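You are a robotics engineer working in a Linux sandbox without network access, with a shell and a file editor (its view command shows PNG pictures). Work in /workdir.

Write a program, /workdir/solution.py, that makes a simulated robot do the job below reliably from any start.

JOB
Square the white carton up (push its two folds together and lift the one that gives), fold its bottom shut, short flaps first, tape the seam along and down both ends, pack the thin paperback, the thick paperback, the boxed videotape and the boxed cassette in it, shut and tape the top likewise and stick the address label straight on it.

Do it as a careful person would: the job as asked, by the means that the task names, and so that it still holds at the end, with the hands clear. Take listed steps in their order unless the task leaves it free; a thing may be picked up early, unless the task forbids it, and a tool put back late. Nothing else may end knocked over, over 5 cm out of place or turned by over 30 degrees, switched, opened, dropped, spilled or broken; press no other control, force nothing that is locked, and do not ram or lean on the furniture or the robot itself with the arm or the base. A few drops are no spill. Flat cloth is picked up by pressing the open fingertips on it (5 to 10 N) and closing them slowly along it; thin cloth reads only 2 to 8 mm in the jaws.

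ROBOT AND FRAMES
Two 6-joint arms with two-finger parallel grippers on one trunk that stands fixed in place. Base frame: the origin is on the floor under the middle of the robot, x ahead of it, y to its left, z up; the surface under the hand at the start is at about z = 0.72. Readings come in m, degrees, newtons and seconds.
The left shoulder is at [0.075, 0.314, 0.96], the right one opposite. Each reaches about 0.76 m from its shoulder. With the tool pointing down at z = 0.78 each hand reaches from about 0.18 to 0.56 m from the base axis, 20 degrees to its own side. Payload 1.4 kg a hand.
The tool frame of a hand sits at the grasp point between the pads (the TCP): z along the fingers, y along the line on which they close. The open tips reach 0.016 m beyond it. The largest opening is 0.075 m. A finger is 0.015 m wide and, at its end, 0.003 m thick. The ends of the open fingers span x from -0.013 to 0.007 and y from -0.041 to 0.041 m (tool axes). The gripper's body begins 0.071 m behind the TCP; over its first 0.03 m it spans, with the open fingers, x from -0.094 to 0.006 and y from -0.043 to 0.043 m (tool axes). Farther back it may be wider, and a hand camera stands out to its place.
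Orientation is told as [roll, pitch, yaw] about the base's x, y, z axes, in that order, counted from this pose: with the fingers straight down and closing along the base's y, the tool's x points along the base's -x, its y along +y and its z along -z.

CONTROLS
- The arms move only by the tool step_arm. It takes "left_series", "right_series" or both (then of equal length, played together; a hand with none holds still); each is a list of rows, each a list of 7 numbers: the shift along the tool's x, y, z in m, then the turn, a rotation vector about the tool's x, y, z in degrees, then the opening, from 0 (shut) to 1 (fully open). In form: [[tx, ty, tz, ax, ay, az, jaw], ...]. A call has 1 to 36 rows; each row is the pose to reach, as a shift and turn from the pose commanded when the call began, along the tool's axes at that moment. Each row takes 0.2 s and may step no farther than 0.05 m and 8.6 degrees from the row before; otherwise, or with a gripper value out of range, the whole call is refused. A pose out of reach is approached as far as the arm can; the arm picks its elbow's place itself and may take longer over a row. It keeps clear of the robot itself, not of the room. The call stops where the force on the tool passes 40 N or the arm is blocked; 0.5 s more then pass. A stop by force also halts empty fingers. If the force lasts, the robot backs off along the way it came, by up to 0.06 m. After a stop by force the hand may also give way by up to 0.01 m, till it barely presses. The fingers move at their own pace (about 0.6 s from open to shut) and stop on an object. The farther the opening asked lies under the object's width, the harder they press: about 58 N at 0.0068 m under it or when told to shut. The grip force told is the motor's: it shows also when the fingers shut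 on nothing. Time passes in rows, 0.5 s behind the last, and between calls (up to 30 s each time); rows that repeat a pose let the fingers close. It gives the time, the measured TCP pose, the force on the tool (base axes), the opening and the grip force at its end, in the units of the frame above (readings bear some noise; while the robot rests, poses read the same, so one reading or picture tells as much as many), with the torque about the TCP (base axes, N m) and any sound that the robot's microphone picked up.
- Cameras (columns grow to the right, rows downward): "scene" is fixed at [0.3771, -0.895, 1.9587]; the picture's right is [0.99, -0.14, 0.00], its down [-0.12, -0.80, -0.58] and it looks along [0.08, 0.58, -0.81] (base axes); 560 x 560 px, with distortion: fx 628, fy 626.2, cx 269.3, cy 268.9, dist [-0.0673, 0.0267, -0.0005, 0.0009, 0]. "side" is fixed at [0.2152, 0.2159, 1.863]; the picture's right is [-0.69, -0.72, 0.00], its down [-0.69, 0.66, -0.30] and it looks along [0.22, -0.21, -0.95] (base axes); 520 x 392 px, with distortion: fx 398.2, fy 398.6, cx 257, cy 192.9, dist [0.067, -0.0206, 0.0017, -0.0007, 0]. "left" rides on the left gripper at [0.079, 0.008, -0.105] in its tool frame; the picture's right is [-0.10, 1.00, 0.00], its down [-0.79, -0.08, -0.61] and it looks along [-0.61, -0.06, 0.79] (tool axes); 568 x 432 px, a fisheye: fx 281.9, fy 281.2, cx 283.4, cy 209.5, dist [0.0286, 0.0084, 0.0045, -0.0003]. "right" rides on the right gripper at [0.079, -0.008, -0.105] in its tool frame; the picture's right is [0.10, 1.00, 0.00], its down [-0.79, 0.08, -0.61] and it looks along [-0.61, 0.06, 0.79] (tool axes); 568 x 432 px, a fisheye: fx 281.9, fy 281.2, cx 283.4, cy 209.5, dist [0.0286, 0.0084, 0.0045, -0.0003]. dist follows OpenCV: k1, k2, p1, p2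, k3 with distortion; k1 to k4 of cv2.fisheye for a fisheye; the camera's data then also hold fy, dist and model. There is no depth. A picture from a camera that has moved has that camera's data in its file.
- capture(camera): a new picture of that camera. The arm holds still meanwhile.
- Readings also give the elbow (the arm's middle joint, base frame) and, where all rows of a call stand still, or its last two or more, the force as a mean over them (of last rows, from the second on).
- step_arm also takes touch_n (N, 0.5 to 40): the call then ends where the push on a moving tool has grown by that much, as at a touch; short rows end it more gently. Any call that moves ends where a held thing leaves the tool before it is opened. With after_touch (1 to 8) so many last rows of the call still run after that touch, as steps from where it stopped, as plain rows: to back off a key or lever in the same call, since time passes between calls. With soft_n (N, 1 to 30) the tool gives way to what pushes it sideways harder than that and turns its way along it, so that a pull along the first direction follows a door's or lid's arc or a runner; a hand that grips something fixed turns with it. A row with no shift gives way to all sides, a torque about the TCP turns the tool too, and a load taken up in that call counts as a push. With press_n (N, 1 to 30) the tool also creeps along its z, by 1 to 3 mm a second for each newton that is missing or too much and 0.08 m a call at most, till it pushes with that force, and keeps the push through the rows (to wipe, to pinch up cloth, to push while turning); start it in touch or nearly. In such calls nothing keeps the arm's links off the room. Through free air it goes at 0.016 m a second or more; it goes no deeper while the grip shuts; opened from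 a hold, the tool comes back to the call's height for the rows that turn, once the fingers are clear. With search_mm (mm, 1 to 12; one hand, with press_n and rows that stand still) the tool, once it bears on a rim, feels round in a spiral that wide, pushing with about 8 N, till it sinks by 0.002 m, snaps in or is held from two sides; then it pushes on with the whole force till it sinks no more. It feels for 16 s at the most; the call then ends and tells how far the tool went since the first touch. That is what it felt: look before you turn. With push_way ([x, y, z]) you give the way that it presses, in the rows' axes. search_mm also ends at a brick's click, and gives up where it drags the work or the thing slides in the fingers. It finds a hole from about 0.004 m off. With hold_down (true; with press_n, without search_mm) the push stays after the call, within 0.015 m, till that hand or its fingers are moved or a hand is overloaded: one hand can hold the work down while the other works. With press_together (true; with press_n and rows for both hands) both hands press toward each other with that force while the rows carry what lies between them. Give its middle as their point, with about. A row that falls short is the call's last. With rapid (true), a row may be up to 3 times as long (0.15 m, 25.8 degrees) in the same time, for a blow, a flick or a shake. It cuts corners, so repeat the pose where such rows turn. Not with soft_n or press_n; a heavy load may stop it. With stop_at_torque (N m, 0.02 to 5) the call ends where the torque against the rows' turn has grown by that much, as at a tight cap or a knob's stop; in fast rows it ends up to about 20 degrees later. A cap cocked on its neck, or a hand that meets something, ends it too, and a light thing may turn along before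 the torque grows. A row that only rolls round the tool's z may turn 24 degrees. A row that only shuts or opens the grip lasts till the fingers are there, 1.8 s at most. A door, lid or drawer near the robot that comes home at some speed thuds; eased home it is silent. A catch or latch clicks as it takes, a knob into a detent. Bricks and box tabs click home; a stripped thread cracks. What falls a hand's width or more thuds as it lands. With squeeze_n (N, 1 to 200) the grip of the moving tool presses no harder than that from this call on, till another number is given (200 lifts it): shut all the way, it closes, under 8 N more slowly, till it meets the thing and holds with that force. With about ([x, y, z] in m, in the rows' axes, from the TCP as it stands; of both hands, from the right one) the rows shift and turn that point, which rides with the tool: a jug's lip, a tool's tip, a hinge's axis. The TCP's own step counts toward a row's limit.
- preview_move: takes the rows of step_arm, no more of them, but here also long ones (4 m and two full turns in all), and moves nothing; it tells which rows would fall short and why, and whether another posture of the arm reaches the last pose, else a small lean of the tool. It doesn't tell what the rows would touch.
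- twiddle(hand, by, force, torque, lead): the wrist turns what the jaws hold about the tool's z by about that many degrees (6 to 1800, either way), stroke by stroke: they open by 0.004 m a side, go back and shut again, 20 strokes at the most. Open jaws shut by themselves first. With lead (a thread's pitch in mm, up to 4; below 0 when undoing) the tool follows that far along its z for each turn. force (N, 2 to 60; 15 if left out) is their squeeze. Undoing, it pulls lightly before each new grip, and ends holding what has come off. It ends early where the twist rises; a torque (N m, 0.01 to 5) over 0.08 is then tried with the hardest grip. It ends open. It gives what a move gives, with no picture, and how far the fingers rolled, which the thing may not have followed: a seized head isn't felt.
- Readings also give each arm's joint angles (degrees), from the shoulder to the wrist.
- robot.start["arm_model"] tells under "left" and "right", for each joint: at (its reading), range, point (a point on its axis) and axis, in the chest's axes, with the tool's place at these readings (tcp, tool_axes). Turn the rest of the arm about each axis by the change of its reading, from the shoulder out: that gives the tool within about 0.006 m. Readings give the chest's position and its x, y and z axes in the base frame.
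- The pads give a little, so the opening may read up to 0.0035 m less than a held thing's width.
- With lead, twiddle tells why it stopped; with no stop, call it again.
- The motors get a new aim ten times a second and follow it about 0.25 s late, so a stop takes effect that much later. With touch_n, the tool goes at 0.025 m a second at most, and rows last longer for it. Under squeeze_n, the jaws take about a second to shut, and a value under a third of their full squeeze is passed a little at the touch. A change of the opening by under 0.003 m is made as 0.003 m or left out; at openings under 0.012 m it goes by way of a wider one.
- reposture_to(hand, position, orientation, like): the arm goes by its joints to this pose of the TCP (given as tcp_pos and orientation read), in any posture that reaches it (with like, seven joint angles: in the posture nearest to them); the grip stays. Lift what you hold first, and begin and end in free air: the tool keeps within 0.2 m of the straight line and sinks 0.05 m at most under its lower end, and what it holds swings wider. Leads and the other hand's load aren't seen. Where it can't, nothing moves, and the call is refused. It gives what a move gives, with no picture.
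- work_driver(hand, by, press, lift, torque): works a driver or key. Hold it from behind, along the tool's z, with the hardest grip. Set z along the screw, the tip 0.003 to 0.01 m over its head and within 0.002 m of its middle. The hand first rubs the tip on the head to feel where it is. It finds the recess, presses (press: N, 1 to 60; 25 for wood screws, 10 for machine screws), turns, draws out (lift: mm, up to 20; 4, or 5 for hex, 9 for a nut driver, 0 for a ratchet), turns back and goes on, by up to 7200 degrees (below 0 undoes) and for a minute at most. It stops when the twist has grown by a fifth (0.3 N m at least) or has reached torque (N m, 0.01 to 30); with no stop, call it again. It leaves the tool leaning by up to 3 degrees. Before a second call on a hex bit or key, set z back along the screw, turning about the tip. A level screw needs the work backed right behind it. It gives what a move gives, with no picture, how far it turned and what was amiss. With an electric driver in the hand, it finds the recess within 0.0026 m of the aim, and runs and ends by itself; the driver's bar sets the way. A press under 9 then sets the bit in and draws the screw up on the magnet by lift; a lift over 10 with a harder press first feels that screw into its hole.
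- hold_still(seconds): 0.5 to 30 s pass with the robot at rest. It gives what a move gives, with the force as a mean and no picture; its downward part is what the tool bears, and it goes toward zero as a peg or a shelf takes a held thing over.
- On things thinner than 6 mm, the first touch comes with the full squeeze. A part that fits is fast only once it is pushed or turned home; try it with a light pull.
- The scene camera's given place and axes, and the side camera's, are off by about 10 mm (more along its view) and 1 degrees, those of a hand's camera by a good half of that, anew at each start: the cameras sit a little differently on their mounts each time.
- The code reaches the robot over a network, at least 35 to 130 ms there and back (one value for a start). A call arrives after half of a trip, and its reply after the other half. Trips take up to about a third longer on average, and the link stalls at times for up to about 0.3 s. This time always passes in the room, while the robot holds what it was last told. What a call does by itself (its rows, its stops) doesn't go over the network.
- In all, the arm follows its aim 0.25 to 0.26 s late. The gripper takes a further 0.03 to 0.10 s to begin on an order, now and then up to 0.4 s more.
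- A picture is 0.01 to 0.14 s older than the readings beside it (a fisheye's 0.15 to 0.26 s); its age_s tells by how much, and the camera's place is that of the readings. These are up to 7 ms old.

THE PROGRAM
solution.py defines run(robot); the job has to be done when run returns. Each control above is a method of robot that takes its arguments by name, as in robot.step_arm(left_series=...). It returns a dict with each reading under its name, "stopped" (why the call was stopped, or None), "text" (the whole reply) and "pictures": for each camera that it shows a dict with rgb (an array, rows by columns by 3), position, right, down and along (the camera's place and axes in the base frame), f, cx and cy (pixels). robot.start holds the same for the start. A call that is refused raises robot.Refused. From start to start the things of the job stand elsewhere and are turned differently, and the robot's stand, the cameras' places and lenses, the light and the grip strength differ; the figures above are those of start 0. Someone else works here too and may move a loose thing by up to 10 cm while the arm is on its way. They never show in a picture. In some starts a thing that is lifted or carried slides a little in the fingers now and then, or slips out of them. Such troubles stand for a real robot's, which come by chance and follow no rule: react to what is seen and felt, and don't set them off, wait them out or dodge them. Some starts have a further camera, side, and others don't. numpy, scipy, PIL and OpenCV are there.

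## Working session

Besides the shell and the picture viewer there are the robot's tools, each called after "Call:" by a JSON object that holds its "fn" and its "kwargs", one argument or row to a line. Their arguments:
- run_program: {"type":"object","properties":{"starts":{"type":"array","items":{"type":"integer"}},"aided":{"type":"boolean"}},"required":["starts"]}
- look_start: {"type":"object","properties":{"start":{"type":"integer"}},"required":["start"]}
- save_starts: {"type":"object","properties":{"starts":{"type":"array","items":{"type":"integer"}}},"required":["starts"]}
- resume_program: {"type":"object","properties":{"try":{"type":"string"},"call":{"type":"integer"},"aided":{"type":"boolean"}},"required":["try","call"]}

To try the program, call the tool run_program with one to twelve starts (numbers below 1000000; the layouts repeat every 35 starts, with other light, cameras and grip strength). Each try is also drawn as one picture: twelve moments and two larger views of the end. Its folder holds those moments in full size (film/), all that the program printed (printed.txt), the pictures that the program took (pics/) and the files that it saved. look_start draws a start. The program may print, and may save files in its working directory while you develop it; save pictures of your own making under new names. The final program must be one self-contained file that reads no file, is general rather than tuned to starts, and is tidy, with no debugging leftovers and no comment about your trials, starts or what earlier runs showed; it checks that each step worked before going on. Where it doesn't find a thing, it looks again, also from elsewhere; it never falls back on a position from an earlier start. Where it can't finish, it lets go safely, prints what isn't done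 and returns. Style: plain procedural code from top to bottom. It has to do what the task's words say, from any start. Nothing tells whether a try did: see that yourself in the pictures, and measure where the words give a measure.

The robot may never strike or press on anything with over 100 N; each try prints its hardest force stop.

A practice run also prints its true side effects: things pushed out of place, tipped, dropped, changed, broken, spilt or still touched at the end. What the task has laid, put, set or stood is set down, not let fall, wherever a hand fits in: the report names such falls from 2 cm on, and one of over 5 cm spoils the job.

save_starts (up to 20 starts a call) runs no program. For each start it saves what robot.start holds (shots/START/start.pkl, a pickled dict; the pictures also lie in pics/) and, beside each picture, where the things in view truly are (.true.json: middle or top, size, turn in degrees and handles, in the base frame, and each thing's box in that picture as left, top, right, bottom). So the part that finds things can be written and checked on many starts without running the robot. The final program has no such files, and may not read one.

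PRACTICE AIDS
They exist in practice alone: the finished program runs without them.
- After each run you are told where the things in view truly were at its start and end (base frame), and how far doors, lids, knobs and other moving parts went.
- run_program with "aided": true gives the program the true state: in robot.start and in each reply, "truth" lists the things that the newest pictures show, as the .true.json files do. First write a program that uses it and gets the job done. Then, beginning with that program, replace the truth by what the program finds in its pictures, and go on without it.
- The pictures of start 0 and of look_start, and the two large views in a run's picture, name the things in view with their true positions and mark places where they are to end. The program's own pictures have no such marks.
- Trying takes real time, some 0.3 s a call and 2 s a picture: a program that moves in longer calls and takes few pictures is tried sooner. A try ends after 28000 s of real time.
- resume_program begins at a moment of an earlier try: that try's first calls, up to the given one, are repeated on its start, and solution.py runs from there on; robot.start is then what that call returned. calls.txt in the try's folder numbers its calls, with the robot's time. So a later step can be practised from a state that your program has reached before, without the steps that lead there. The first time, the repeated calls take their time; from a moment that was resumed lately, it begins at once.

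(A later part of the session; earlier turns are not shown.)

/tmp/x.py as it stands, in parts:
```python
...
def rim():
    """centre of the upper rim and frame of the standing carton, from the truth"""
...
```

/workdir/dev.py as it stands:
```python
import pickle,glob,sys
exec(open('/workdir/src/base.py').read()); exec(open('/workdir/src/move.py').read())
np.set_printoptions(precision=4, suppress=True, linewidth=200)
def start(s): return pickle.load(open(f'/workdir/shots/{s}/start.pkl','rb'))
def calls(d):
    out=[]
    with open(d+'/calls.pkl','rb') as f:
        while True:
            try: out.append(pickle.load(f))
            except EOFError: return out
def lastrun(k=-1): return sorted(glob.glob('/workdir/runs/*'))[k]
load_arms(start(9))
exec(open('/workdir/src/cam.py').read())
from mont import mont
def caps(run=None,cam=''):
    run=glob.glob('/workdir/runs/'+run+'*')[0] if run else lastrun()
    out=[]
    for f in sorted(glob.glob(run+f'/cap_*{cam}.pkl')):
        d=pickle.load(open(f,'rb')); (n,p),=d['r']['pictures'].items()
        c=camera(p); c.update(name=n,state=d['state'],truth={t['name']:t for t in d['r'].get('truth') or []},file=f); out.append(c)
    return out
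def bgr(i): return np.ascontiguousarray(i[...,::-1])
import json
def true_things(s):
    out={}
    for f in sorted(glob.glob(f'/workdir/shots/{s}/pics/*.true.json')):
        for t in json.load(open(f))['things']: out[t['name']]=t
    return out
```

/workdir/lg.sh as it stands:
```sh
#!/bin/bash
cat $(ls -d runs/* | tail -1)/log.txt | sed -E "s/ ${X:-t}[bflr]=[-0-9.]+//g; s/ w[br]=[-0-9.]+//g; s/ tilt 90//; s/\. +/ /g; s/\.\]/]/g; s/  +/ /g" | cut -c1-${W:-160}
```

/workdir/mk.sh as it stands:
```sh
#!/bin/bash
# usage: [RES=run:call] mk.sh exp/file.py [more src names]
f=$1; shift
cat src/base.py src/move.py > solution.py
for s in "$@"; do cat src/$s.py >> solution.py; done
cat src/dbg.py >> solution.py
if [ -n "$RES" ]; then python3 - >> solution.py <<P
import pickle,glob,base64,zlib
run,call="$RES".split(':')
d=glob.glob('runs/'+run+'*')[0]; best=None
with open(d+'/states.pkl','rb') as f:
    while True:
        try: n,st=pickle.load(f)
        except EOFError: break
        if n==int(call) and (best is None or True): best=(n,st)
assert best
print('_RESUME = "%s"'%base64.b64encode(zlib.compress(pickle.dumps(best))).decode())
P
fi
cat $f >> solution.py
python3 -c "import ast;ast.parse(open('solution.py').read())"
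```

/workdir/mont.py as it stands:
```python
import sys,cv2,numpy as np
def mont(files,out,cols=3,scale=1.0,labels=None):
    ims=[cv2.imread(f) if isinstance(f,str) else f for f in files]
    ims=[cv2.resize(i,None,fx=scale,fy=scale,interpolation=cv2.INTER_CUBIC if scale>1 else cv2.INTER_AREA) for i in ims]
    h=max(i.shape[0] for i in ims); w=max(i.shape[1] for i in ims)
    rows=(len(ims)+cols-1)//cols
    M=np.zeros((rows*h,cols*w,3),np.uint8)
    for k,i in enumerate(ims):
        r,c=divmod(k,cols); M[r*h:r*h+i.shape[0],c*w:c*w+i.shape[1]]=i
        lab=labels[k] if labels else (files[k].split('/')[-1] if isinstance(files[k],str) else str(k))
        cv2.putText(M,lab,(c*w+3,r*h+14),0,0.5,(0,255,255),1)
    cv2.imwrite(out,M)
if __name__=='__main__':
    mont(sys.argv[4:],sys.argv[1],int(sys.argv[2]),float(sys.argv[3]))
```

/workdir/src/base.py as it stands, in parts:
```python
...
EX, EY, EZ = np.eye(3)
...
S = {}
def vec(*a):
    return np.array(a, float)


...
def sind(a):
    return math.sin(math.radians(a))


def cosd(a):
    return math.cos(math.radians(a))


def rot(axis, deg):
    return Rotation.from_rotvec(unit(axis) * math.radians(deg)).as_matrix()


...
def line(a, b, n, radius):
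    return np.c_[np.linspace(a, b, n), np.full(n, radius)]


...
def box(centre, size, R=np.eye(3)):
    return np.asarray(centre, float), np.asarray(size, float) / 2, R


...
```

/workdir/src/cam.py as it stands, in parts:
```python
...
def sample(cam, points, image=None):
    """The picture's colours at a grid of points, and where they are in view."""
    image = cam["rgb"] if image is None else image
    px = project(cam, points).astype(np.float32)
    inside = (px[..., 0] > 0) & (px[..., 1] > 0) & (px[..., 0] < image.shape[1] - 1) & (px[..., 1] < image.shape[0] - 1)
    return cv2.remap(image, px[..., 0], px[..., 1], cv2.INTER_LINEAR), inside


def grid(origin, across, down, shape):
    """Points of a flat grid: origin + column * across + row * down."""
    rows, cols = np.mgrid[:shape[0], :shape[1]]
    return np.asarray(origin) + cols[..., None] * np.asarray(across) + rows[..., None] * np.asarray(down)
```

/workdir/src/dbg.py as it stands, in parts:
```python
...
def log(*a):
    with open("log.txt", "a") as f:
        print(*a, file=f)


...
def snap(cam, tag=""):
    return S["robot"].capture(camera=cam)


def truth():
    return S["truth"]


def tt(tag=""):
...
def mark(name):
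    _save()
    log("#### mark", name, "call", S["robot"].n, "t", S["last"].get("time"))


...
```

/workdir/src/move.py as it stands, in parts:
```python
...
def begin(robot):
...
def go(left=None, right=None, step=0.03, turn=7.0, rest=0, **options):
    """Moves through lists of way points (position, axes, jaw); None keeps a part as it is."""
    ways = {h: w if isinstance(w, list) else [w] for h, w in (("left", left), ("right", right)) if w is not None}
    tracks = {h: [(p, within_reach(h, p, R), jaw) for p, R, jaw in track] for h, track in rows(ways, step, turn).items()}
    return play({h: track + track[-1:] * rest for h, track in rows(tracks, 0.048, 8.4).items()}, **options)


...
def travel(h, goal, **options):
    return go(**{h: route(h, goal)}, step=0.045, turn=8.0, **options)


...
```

```bash
cd /workdir && cat /tmp/r3.py; echo ----; cat /tmp/r4.py; echo ----; cat exp/e4.py exp/e6.py | head -30; ls v; ls runs/017*/pics | head -30
```

```text
exec(open('/workdir/dev.py').read())
def grip(gamma,flip):
    g=math.radians(gamma)
    z=vec(math.cos(g),0,-math.sin(g)); y=EY*(-1 if flip else 1)
    return vec(-0.195,0.033,-0.005), np.column_stack([np.cross(y,z),y,z])
def gunpose(nose,d,beta,G):
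    b=math.radians(beta)
    X=-EZ*math.cos(b)-d*math.sin(b); Y=-d*math.cos(b)+EZ*math.sin(b)
    Rg=np.column_stack([X,Y,np.cross(X,Y)])
    return nose+Rg@G[0],Rg@G[1]
def path(c,d,b1=5,b2=45):
    return [(c+s*d+dz*EZ,b) for s,dz,b in ((-0.135,-0.06,b1),(-0.122,0.012,b1),(-0.05,0.012,25),(0.05,0.012,30),(0.122,0.012,b2),(0.125,-0.055,b2),(0.14,-0.06,15))]
def test(x,y,ang,G):
    d=rot(EZ,ang)@EX
    P=[gunpose(n,d,b,G) for top in (0.935,0.858) for n,b in path(vec(x,y,top),d)]
    q,room=solve('right',np.array([p for p,R in P]),np.array([R for p,R in P]))
    return room.min()
if __name__=='__main__':
  for flip,gamma in ((1,90),(1,70),(1,55),(0,70)):
    G=grip(gamma,flip); print('flip',flip,'gamma',gamma, 'cols az',list(range(90,211,15)))
    for x,y in ((0.36,-0.1),(0.36,0),(0.36,0.1),(0.42,-0.1),(0.42,0),(0.42,0.1),(0.48,-0.1),(0.48,0),(0.48,0.1)):
        print('  ',x,y,' '.join('%4d'%test(x,y,a,G) for a in range(90,211,15)))
----
exec(open('/tmp/r3.py').read().split("if __name__")[0])
for hx,hy in ((0.33,-0.33),(0.42,-0.33),(0.5,-0.33),(0.33,-0.2),(0.42,-0.2),(0.33,-0.45)):
  print('handle',hx,hy)
  for gamma in (60,75,90,105):
    G=grip(gamma,1); out=[]
    for yaw in (-100,-90,-80,-70,-60,-50,30,40,50,60,70,80,90,100):
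        Rg=rot(EZ,yaw); q,room=solve('right',vec(hx,hy,0.755),Rg@G[1]); out.append('%4d'%max(room,-99))
    print('   g',gamma,' '.join(out))
----


def run(robot):
    robot = begin(robot)
    look = axes(vec(0.25, -0.8, -0.5), x=-EZ)
    go(left=[(vec(0.3, 0.42, 1.02), None), (vec(0.36, 0.22, 1.0), look)], right=(vec(0.35, -0.03, 0.90), DOWN), rest=3)
    for yaw, jaw in ((0, 1), (90, 1), (90, 0), (45, 0.5)):
        go(right=(None, rot(EZ, yaw) @ DOWN, jaw), rest=4)
        snap("left"); show(yaw)


def run(robot):
    robot = begin(robot)
    go(left=(vec(0.3, 0.3, 1.0), DOWN), right=(S["right"]["aim"][0] + vec(0, -0.03, 0.06), None))
    go(right=(vec(0.3, -0.25, 1.0), DOWN))
    tt("free"); snap("scene"); mark("clear")
    for k in range(3):
        note(robot.hold_still(seconds=15)); snap("scene")
        tt("later")
a.png
b.png
000_left.json
000_left.png
000_right.json
000_right.png
000_scene.json
000_scene.png
000_side.json
000_side.png
002_right.json
002_right.png
005_right.json
005_right.png
007_right.json
007_right.png
010_right.json
010_right.png
012_right.json
012_right.png
016_right.json
016_right.png
020_right.json
020_right.png
022_scene.json
022_scene.png
```

```bash
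cd /workdir && python3 - <<'E'
exec(open('dev.py').read())
C=caps('017')
for c in C: print(c['file'][-22:],c['at'],c['R'][:,2])
g=C[0]['truth'].get('blue tape gun'); print(g)
print({k:v for k,v in true_things(9).items() if 'gun' in k or 'tape' in k.split()})
ims=[]
for i in (2,4):
    c=C[i]; im,_=sample(c,grid(vec(0.33,-0.2,0.785),vec(0.0005,0,0),vec(0,-0.0005,0),(400,720))); ims.append(bgr(im))
mont(ims,'v/a.png',2,0.9,['a','b'])
E
```

```text
rt9/cap_0002_right.pkl [ 0.4089 -0.3171  0.904 ] [ 0.8412  0.0479 -0.5387]
rt9/cap_0004_right.pkl [ 0.4949 -0.3179  0.863 ] [ 0.9508  0.0517 -0.3056]
rt9/cap_0006_right.pkl [ 0.5136 -0.1631  0.8408] [ 0.8023 -0.5806 -0.1386]
rt9/cap_0008_right.pkl [ 0.524  -0.4887  0.851 ] [ 0.7274  0.6722 -0.1381]
rt9/cap_0010_right.pkl [ 0.3673 -0.3369  0.9242] [ 0.6082  0.0701 -0.7907]
rt9/cap_0013_right.pkl [ 0.3681 -0.3351  0.8586] [ 0.6049  0.062  -0.7939]
rt9/cap_0016_right.pkl [ 0.3663 -0.3351  1.009 ] [ 0.5859  0.0612 -0.808 ]
rt9/cap_0018_scene.pkl [0.2929 0.583  1.7099] [ 0.2222 -0.5011 -0.8363]
{'name': 'blue tape gun', 'centre': [0.508, -0.306, 0.757], 'size': [0.307, 0.125, 0.058], 'yaw': 2.0, 'tilt': 0, 'foot_top_z': [0.728, 0.786], 'handles': [[0.416, -0.327, 0.757]]}
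{'blue tape gun': {'name': 'blue tape gun', 'centre': [0.508, -0.306, 0.757], 'size': [0.307, 0.125, 0.058], 'yaw': 2.0, 'tilt': 0, 'foot_top_z': [0.728, 0.786], 'handles': [[0.416, -0.327, 0.757]], 'box': [258, 248, 350, 306]}}
```

View /workdir/v/a.png

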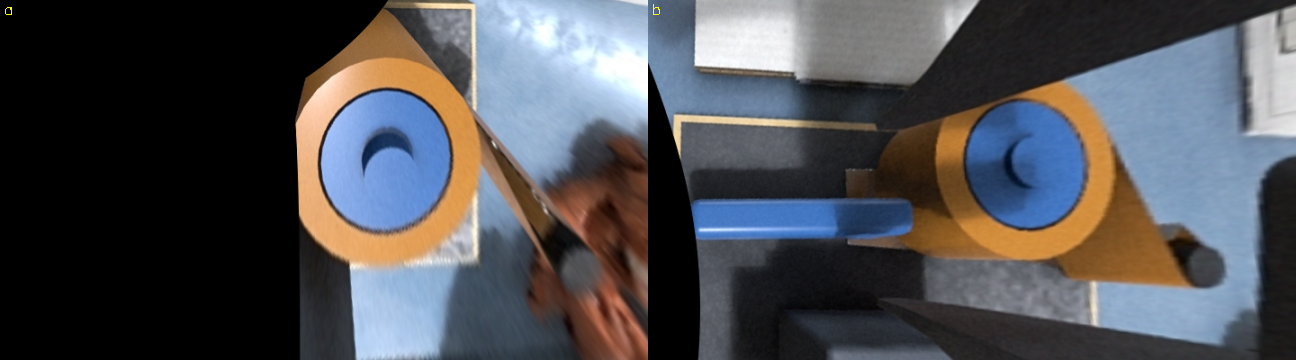

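```bash
cd /workdir && cat >> exp/lib.py <<'E'


ROLLER = vec(0.234, -0.033, 0.002)


def gun_grip(flip, gamma=90, x=0.04):
    z, y = vec(cosd(gamma), 0, -sind(gamma)), EY * (-1 if flip else 1)
    return vec(x, 0, -0.006), np.column_stack([np.cross(y, z), y, z])


def gun_load(G):
    b = np.vstack([line((-0.05, 0, 0), (0.05, 0, 0), 5, 0.02), line((0.16, -0.02, 0), (0.234, -0.03, 0), 3, 0.022)]
                  + [[0.129 + 0.025 * cosd(a), 0.027 + 0.025 * sind(a), 0, 0.03] for a in range(0, 360, 60)])
    return [np.c_[(b[:, :3] - G[0]) @ G[1], b[:, 3]]]


def gun_way(roller, F, beta, G):
    d = F[:, 0]
    X, Y = -EZ * cosd(beta) - d * sind(beta), -d * cosd(beta) + EZ * sind(beta)
    Rg = np.column_stack([X, Y, np.cross(X, Y)])
    return (roller + Rg @ (G[0] - ROLLER), Rg @ G[1], 0)


def tg(tag):
    g = truth()["blue tape gun"]
    log("   G", tag, g["fresh"], g["centre"], g["yaw"], g["tilt"], g["handles"], "w", S["right"]["width"], "F", S["right"]["force"], "err", np.round(1000 * (S["right"]["p"] - S["right"]["aim"][0])), "q", np.round(S["right"]["q"]))
E
cat > exp/e13.py <<'E'


def run(robot):
    robot = begin(robot)
    snap("side"); c, F = rim(); d, m = F[:, 0], F[:, 1]
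    S["room"]["carton"] = [box(c - 0.1 * EZ, (0.227, 0.157, 0.204), F)]
    b, B = vec(0.51, -0.38, 0.757), rot(EZ, 0)
    S["room"]["feeder"] = [box(b + B @ vec(-0.041, -0.068, 0.008), (0.124, 0.118, 0.076), B)]
    at = lambda h, psi, G, dz, jaw: (h + rot(EZ, psi) @ G[0] + dz * EZ, rot(EZ, psi) @ G[1], jaw)
    h0, h1, psi = vec(0.416, -0.327, 0.757), b + B @ vec(-0.18, -0.02, 0), 62
    A, G = gun_grip(0, 90, 0.018), gun_grip(1, 82, 0.042)
    travel("right", at(h0, 2, A, 0.08, 0.6)); go(right=at(h0, 2, A, 0.003, 0.6)); go(right=at(h0, 2, A, 0.003, 0), rest=2, squeeze_n=200); tg("grip")
    mid = h0 + vec(-0.06, 0, 0)
    go(right=[at(h0, 2, A, 0.025, 0), at(mid, 22, A, 0.025, 0), at(h1, psi, A, 0.025, 0)]); snap("side"); tg("carried")
    go(right=at(h1, psi, A, 0.003, 0)); go(right=at(h1, psi, A, 0.003, 0.6)); go(right=at(h1, psi, A, 0.1, 0.6)); snap("side"); tg("parked")
    travel("right", at(h1, psi, G, 0.09, 0.6)); snap("right"); snap("side")
    g = truth()["blue tape gun"]; h1, psi = vec(*g["handles"][0]), g["yaw"]
    go(right=at(h1, psi, G, 0.003, 0.6)); go(right=at(h1, psi, G, 0.003, 0), rest=2); tg("regrip"); snap("right")
    go(right=at(h1, psi, G, 0.11, 0)); snap("side"); tg("lift")
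    S["right"]["load"] = gun_load(G); S["G"] = G
    travel("right", gun_way(c - 0.17 * d + 0.03 * EZ, F, 0, G))
    snap("right"); snap("left"); snap("scene"); snap("side"); tg("ready"); tt("ready"); mark("ready")
    log(S["right"]["aim"][0] + S["right"]["aim"][1] @ G[1].T @ -G[0], S["right"]["p"] + S["right"]["R"] @ G[1].T @ -G[0], S["right"]["p"] + S["right"]["R"] @ G[1].T @ (vec(0.0925, 0.0178, 0) - G[0]))
E
cat exp/lib.py exp/e13.py > /tmp/x.py; RES=047:97 ./mk.sh /tmp/x.py
```

```text
(no output)
```

Call:
{"fn": "resume_program", "kwargs": {
  "try": "047_start9",
  "call": 97,
  "aided": true
}}

```text
start 9: the program ran to its end; ended at 212 s after 24 calls; force stops 2, the hardest at 42 N; side effects: post gun is still touched; post carton back bottom is still touched; post carton front bottom is still touched; picture: runs/048_start9/film.png
truly, at the start (base frame, m): white carton middle [0.495, 0.045, 0.722], turned -90.0 degrees; thin paperback middle [0.639, 0.417, 0.782], turned -132.0 degrees; white carton inside top [0.437, 0.045, 0.798], turned -90.0 degrees; thick paperback middle [0.601, 0.375, 0.783], turned -132.0 degrees; boxed videotape middle [0.561, 0.331, 0.78], turned -132.0 degrees; boxed cassette middle [0.525, 0.292, 0.763], turned -132.0 degrees; address label middle [0.445, -0.448, 0.803], turned -90.0 degrees; white carton back bottom flap middle [0.393, -0.105, 0.731], turned to 0.0 degrees (shut 90.0, open 0.0); white carton front bottom flap middle [0.393, 0.045, 0.722], turned to 0.0 degrees (shut 90.0, open 0.0); white carton left bottom flap middle [0.397, 0.08, 0.728], turned to 0.0 degrees (shut 90.0, open 0.0); white carton back wall middle [0.494, -0.105, 0.731], turned to 178.0 degrees (shut 90.0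, open 0.0); white carton left wall middle [0.495, 0.08, 0.728], turned to 2.0 degrees (shut 90.0, open 0.0); white carton back top flap middle [0.596, -0.105, 0.731], turned to 0.0 degrees (shut 90.0, open 0.0); white carton front top flap middle [0.596, 0.045, 0.722], turned to 0.0 degrees (shut 90.0, open 0.0); white carton left top flap middle [0.592, 0.08, 0.728], turned to 0.0 degrees (shut 90.0, open 0.0); blue tape gun middle [0.508, -0.306, 0.757], turned 2.0 degrees
truly, at the end (base frame, m): white carton middle [0.424, -0.049, 0.859], turned -48.0 degrees; thin paperback middle [0.639, 0.417, 0.782], turned -132.0 degrees; white carton inside top [0.481, 0.002, 0.916], turned -48.0 degrees; thick paperback middle [0.601, 0.375, 0.783], turned -132.0 degrees; boxed videotape middle [0.561, 0.331, 0.78], turned -132.0 degrees; boxed cassette middle [0.525, 0.292, 0.763], turned -132.0 degrees; address label middle [0.445, -0.448, 0.803], turned -90.0 degrees; white carton left bottom flap middle [0.432, 0.057, 0.919], turned to 88.8 degrees (shut 90.0, open 0.0); white carton back bottom flap middle [0.512, 0.03, 0.935], turned to 70.0 degrees (shut 90.0, open 0.0); white carton front bottom flap middle [0.452, -0.024, 0.931], turned to 75.8 degrees (shut 90.0, open 0.0); white carton left wall middle [0.407, 0.086, 0.859], turned to 89.8 degrees (shut 90.0, open 0.0); blue tape gun middle [0.641, -0.139, 1.048], turned 106.0 degrees; white carton back wall middle [0.539, 0.054, 0.859], turned to 90.2 degrees (shut 90.0, open 0.0); white carton right bottom flap middle [0.531, -0.052, 0.919], turned to 88.8 degrees (shut 90.0, open 0.0); white carton left top flap middle [0.407, 0.086, 0.762], turned to -0.0 degrees (shut 90.0, open 0.0); white carton right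 wall middle [0.556, -0.081, 0.859], turned to 89.8 degrees (shut 90.0, open 0.0)
truly, parts that move: white carton back bottom flap turns from 90 (shut) to 0 (open) degrees: 0 at the start, -3.6 to 90.3 on the way, 70 at the end; white carton front bottom flap turns from 90 (shut) to 0 (open) degrees: 0 at the start, -1.7 to 90.3 on the way, 75.8 at the end; white carton left bottom flap turns from 90 (shut) to 0 (open) degrees: 0 at the start, 0 to 106.7 on the way, 88.8 at the end; white carton back wall turns from 90 (shut) to 0 (open) degrees: 178 at the start, 87.4 to 178 on the way, 90.2 at the end; white carton left wall turns from 90 (shut) to 0 (open) degrees: 2 at the start, 2 to 92.6 on the way, 89.8 at the end; white carton back top flap turns from 90 (shut) to 0 (open) degrees: 0 at the start, -0.5 to 1.2 on the way, 0.8 at the end; white carton front top flap turns from 90 (shut) to 0 (open) degrees: 0 at the start, 0 to 1.4 on the way, 1.1 at the end; white carton left top flap turns from 90 (shut) to 0 (open) degrees: 0 at the start, 0 to 0 on the way, -0 at the end
```

```bash
cd /workdir && W=200 ./lg.sh; python3 - <<'E'
exec(open('dev.py').read())
C=caps()
sel=[c for c in C if c['name']!='side'][-4:]
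mont([bgr(cv2.resize(c['rgb'],(568,432))) for c in sel],'v/a.png',2,1.0,[c['name'] for c in sel])
E
```

```text
 G grip True [0.509, -0.306, 0.757] 2.0 0 [[0.416, -0.326, 0.757]] w 0.0218 F [1.7 0.7 3.4] err [-5 3 -1] q [-3 47 92 42 90 -4]
 G carried True [0.352, -0.306, 0.774] 61.0 3 [[0.322, -0.397, 0.779]] w 0.0218 F [ 4.3 1.1 -6.2] err [-12 1 -1] q [ -8 25 126 31 91 -68]
 G parked True [0.353, -0.306, 0.757] 64.0 0 [[0.328, -0.398, 0.757]] w 0.0449 F [-0.3 -1.1 -2.5] err [ 1 2 -3] q [ -8 14 120 46 90 -70]
 !! call 111 step_arm stopped in row 3 (right hand): the force on the tool passed its limit at 42 N (the readings are from after the stop); the commanded pose is now the me
 !! call 112 step_arm stopped in row 3 (right hand): the force on the tool passed its limit at 40 N (the readings are from after the stop); the commanded pose is now the me
 G regrip True [0.362, -0.281, 0.763] 63.0 10 [[0.336, -0.371, 0.747]] w 0.0218 F [-1.6 -1.8 2.8] err [0 0 0] q [-25 25 132 26 78 92]
 G lift True [0.361, -0.302, 0.826] 64.0 6 [[0.336, -0.393, 0.835]] w 0.0218 F [-0.5 -0.6 -6.3] err [ 1 -6 -6] q [-24 10 124 45 85 92]
 G ready True [0.641, -0.139, 1.048] 107.0 91 [[0.63, -0.129, 1.142]] w 0.0218 F [10.3 1.1 -0.6] err [ -3 2 -32] q [ 7 25 75 7 57 -5]
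 T ready t=212.1: C[0.424, -0.049, 0.859] yaw -48.0; bb=70 bf=75.8 bl=88.8 br=88.8 wl=89.8
#### mark ready call 121 t 212.1
[ 0.6186 -0.1473 1.186 ] [ 0.6208 -0.1445 1.1541] [ 0.6205 -0.1597 1.0611]
```

View /workdir/v/a.png

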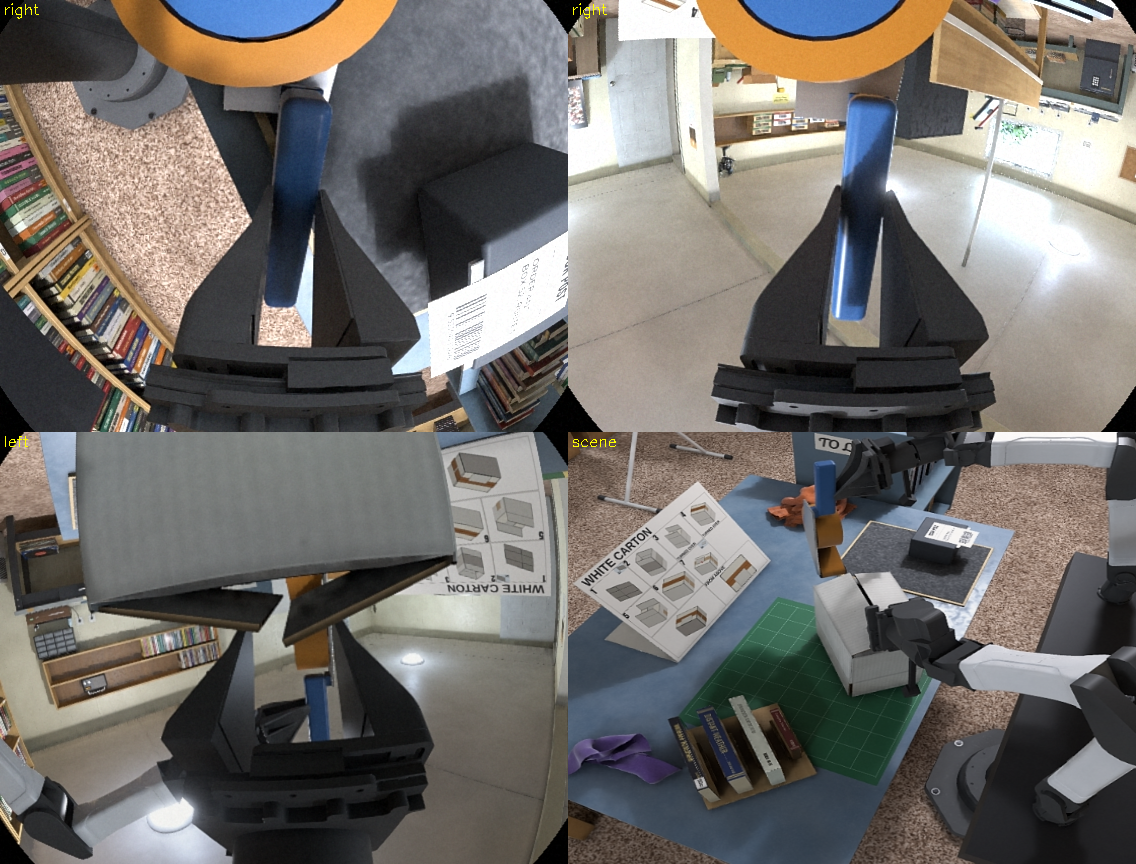

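```bash
cd /workdir; ls; ls runs | tail -5; wc -l src/*.py exp/*.py; cat src/base.py
```

```text
dev.py
exp
last.sh
lg.sh
mk.sh
mont.py
pics
runs
shots
solution.py
src
st.py
start0
summ.py
txt.sh
v
044_start9
045_start9
046_start9
047_start9
048_start9
  163 src/base.py
   57 src/cam.py
  100 src/dbg.py
  167 src/move.py
   39 exp/e1.py
   15 exp/e10.py
   55 exp/e11.py
   32 exp/e12.py
   23 exp/e13.py
   48 exp/e2.py
   11 exp/e3.py
    9 exp/e4.py
   62 exp/e5.py
   10 exp/e6.py
   31 exp/e7.py
   29 exp/e8.py
   39 exp/e9.py
   93 exp/lib.py
  983 total
import functools
import math
import numpy as np
import cv2
from scipy.spatial.transform import Rotation, Slerp
from scipy.optimize import least_squares

HANDS = ("left", "right")
DOWN = np.diag([-1.0, 1.0, -1.0])
EX, EY, EZ = np.eye(3)
TABLE = 0.72
FINGER_END = np.array([0, 0, 0.016])
S = {}


def vec(*a):
    return np.array(a, float)


def unit(v):
    v = np.asarray(v, float)
    return v / np.linalg.norm(v)


def sind(a):
    return math.sin(math.radians(a))


def cosd(a):
    return math.cos(math.radians(a))


def rot(axis, deg):
    return Rotation.from_rotvec(unit(axis) * math.radians(deg)).as_matrix()


def rotvec(R):
    return np.degrees(Rotation.from_matrix(R).as_rotvec())


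def from_rpy(rpy):
    return Rotation.from_euler("xyz", rpy, degrees=True).as_matrix() @ DOWN


def to_rpy(R):
    return Rotation.from_matrix(R @ DOWN).as_euler("xyz", degrees=True)


def axes(z, x=None, y=None):
    """Tool axes from the fingers' direction and a wish for the tool's x or y."""
    z = unit(z)
    if x is not None:
        y = unit(np.cross(z, x))
    else:
        y = unit(np.asarray(y, float) - z * np.dot(y, z))
    return np.column_stack([np.cross(y, z), y, z])


# ---------------------------------------------------------------- arm model

JOINTS = [0, 1, 3, 4, 5, 6]


def load_arms(start):
    chest = np.array(start["chest position"])
    A = np.array(start["chest axes"]).T
    for h in HANDS:
        m = start["arm_model"][h]
        U, _, V = np.linalg.svd(A @ np.array(m["tool_axes"]).T)
        S[h] = dict(at=np.array(m["at"])[JOINTS], range=np.array(m["range"])[JOINTS],
                    point=chest + np.array(m["point"])[JOINTS] @ A.T,
                    axis=np.array([unit(A @ m["axis"][j]) for j in JOINTS]),
                    tcp=chest + A @ m["tcp"], tool=U @ V)
        S[h]["rest"] = forward(h, vec(0, 0, 90, 0, 90, 0))


def forward(h, q):
    """TCP, tool axes, joint points and joint axes at the joint angles q."""
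    m = S[h]
    R, t = np.eye(3), np.zeros(3)
    points, dirs = [], []
    for a, c, d in zip(m["axis"], m["point"], np.radians(q - m["at"])):
        points.append(R @ c + t)
        dirs.append(R @ a)
        J = cv2.Rodrigues(a * d)[0]
        t = t + R @ (c - J @ c)
        R = R @ J
    return R @ m["tcp"] + t, R @ m["tool"], np.array(points), np.array(dirs)


def solve(h, p, R):
    """Joint angles for poses, and the least room (degrees) left to a joint's limit; below 0 if out of reach."""
    m = S[h]
    tcp, R0, pts, dirs = m["rest"]
    side = dirs[0, 2]
    wrist = vec(pts[4, 0], pts[4, 1], pts[5, 2])
    W = np.asarray(p) + R @ (R0.T @ (wrist - tcp)) - pts[0]
    psi = np.arctan2(W[..., 1], W[..., 0])
    M = R @ R0.T
    c, s = np.cos(psi)[..., None], np.sin(psi)[..., None]
    r0, r1, r2 = c * M[..., 0, :] + s * M[..., 1, :], c * M[..., 1, :] - s * M[..., 0, :], M[..., 2, :]
    pitch, yaw, roll = np.arctan2(-r2[..., 0], r0[..., 0]), np.arcsin(np.clip(r1[..., 0], -1, 1)), np.arctan2(-r1[..., 2], r1[..., 1])
    link = wrist[0] - pts[3, 0]
    x = np.hypot(W[..., 0], W[..., 1]) - link * np.cos(pitch) - (pts[1, 0] - pts[0, 0])
    z = W[..., 2] + link * np.sin(pitch) - (pts[1, 2] - pts[0, 2])
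    upper, fore = pts[2, 2] - pts[1, 2], (pts[3] - pts[2])[[0, 2]]
    lower, reach = np.linalg.norm(fore), np.hypot(x, z)
    cos = (reach ** 2 - upper ** 2 - lower ** 2) / (2 * upper * lower)
    bend = np.arccos(np.clip(cos, -1, 1))
    q2 = np.arctan2(x, z) - np.arctan2(lower * np.sin(bend), upper + lower * np.cos(bend))
    q3 = bend + math.atan2(fore[1], fore[0])
    q = np.degrees(np.stack([side * psi, q2, q3, pitch - q2 - q3 + math.pi / 2, math.pi / 2 - side * yaw, side * roll], -1))
    lo, hi = m["range"].T
    room = np.minimum(np.minimum(q - lo, hi - q).min(-1), np.degrees(bend) - 20)
    return q, np.where(cos > 1, -20 - 100 * (cos - 1), room)


# ---------------------------------------------------------------- room for a hand

def line(a, b, n, radius):
    return np.c_[np.linspace(a, b, n), np.full(n, radius)]


@functools.lru_cache(None)
def hand_balls(jaw):
    """Balls (x, y, z, radius) in the tool frame that outline a hand."""
    w, parts = jaw * 0.0375, []
    for s in (-1, 1):
        for x0, x1, x2 in ((0.007, 0.007, 0.005), (0.001, -0.013, -0.035), (-0.005, -0.033, -0.075)):
            parts += [line((x0, s * (w + 0.0023), 0.016), (x1, s * (w + 0.009), -0.014), 4, 0),
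                      line((x1, s * (w + 0.009), -0.014), (x2, s * (w + 0.028), -0.06), 5, 0),
                      line((x0, s * w, 0.016), (x2, s * w, -0.06), 5, 0)]
    parts += [line((-0.088, y, -0.08), (-0.008, y, -0.08), 5, 0.016) for y in (-0.03, 0, 0.03)]
    parts += [line((-0.044, 0, -0.11), (-0.044, 0, -0.19), 4, 0.032), line((0, 0, -0.124), (0.07, 0, -0.122), 6, 0.007),
              line((0.086, 0, -0.118), (0.086, 0, -0.118), 1, 0.022)]
    return np.vstack(parts)


def arm_balls(h, p, R, jaw, q=None):
    """Balls in the base frame that outline the hand, what it holds, the wrist and the forearm."""
    balls = np.vstack([hand_balls(round(jaw, 1))] + S[h].get("load", []))
    _, _, points, dirs = forward(h, solve(h, p, R)[0] if q is None else q)
    wrist, up = p + R @ vec(-0.044, 0, -0.166), dirs[4] * S[h]["rest"][3][4, 2]
    return np.vstack([np.c_[p + balls[:, :3] @ R.T, balls[:, 3]], line(wrist + 0.05 * up, wrist + 0.08 * up, 2, 0.045),
                      line(points[3], wrist + 0.06 * up, 3, 0.04), line(points[2], points[3], 7, 0.042)])


def box(centre, size, R=np.eye(3)):
    return np.asarray(centre, float), np.asarray(size, float) / 2, R


def gap(balls, boxes):
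    """The least distance from balls to boxes; below 0 where they overlap."""
    least = 1.0
    for centre, half, R in boxes:
        q = np.abs((balls[:, :3] - centre) @ R) - half
        least = min(least, (np.linalg.norm(np.maximum(q, 0), axis=1) + np.minimum(q.max(1), 0) - balls[:, 3]).min())
    return least


def between(a, b):
    """The least distance between two sets of balls."""
    return (np.linalg.norm(a[:, None, :3] - b[None, :, :3], axis=2) - a[:, None, 3] - b[None, :, 3]).min()
```

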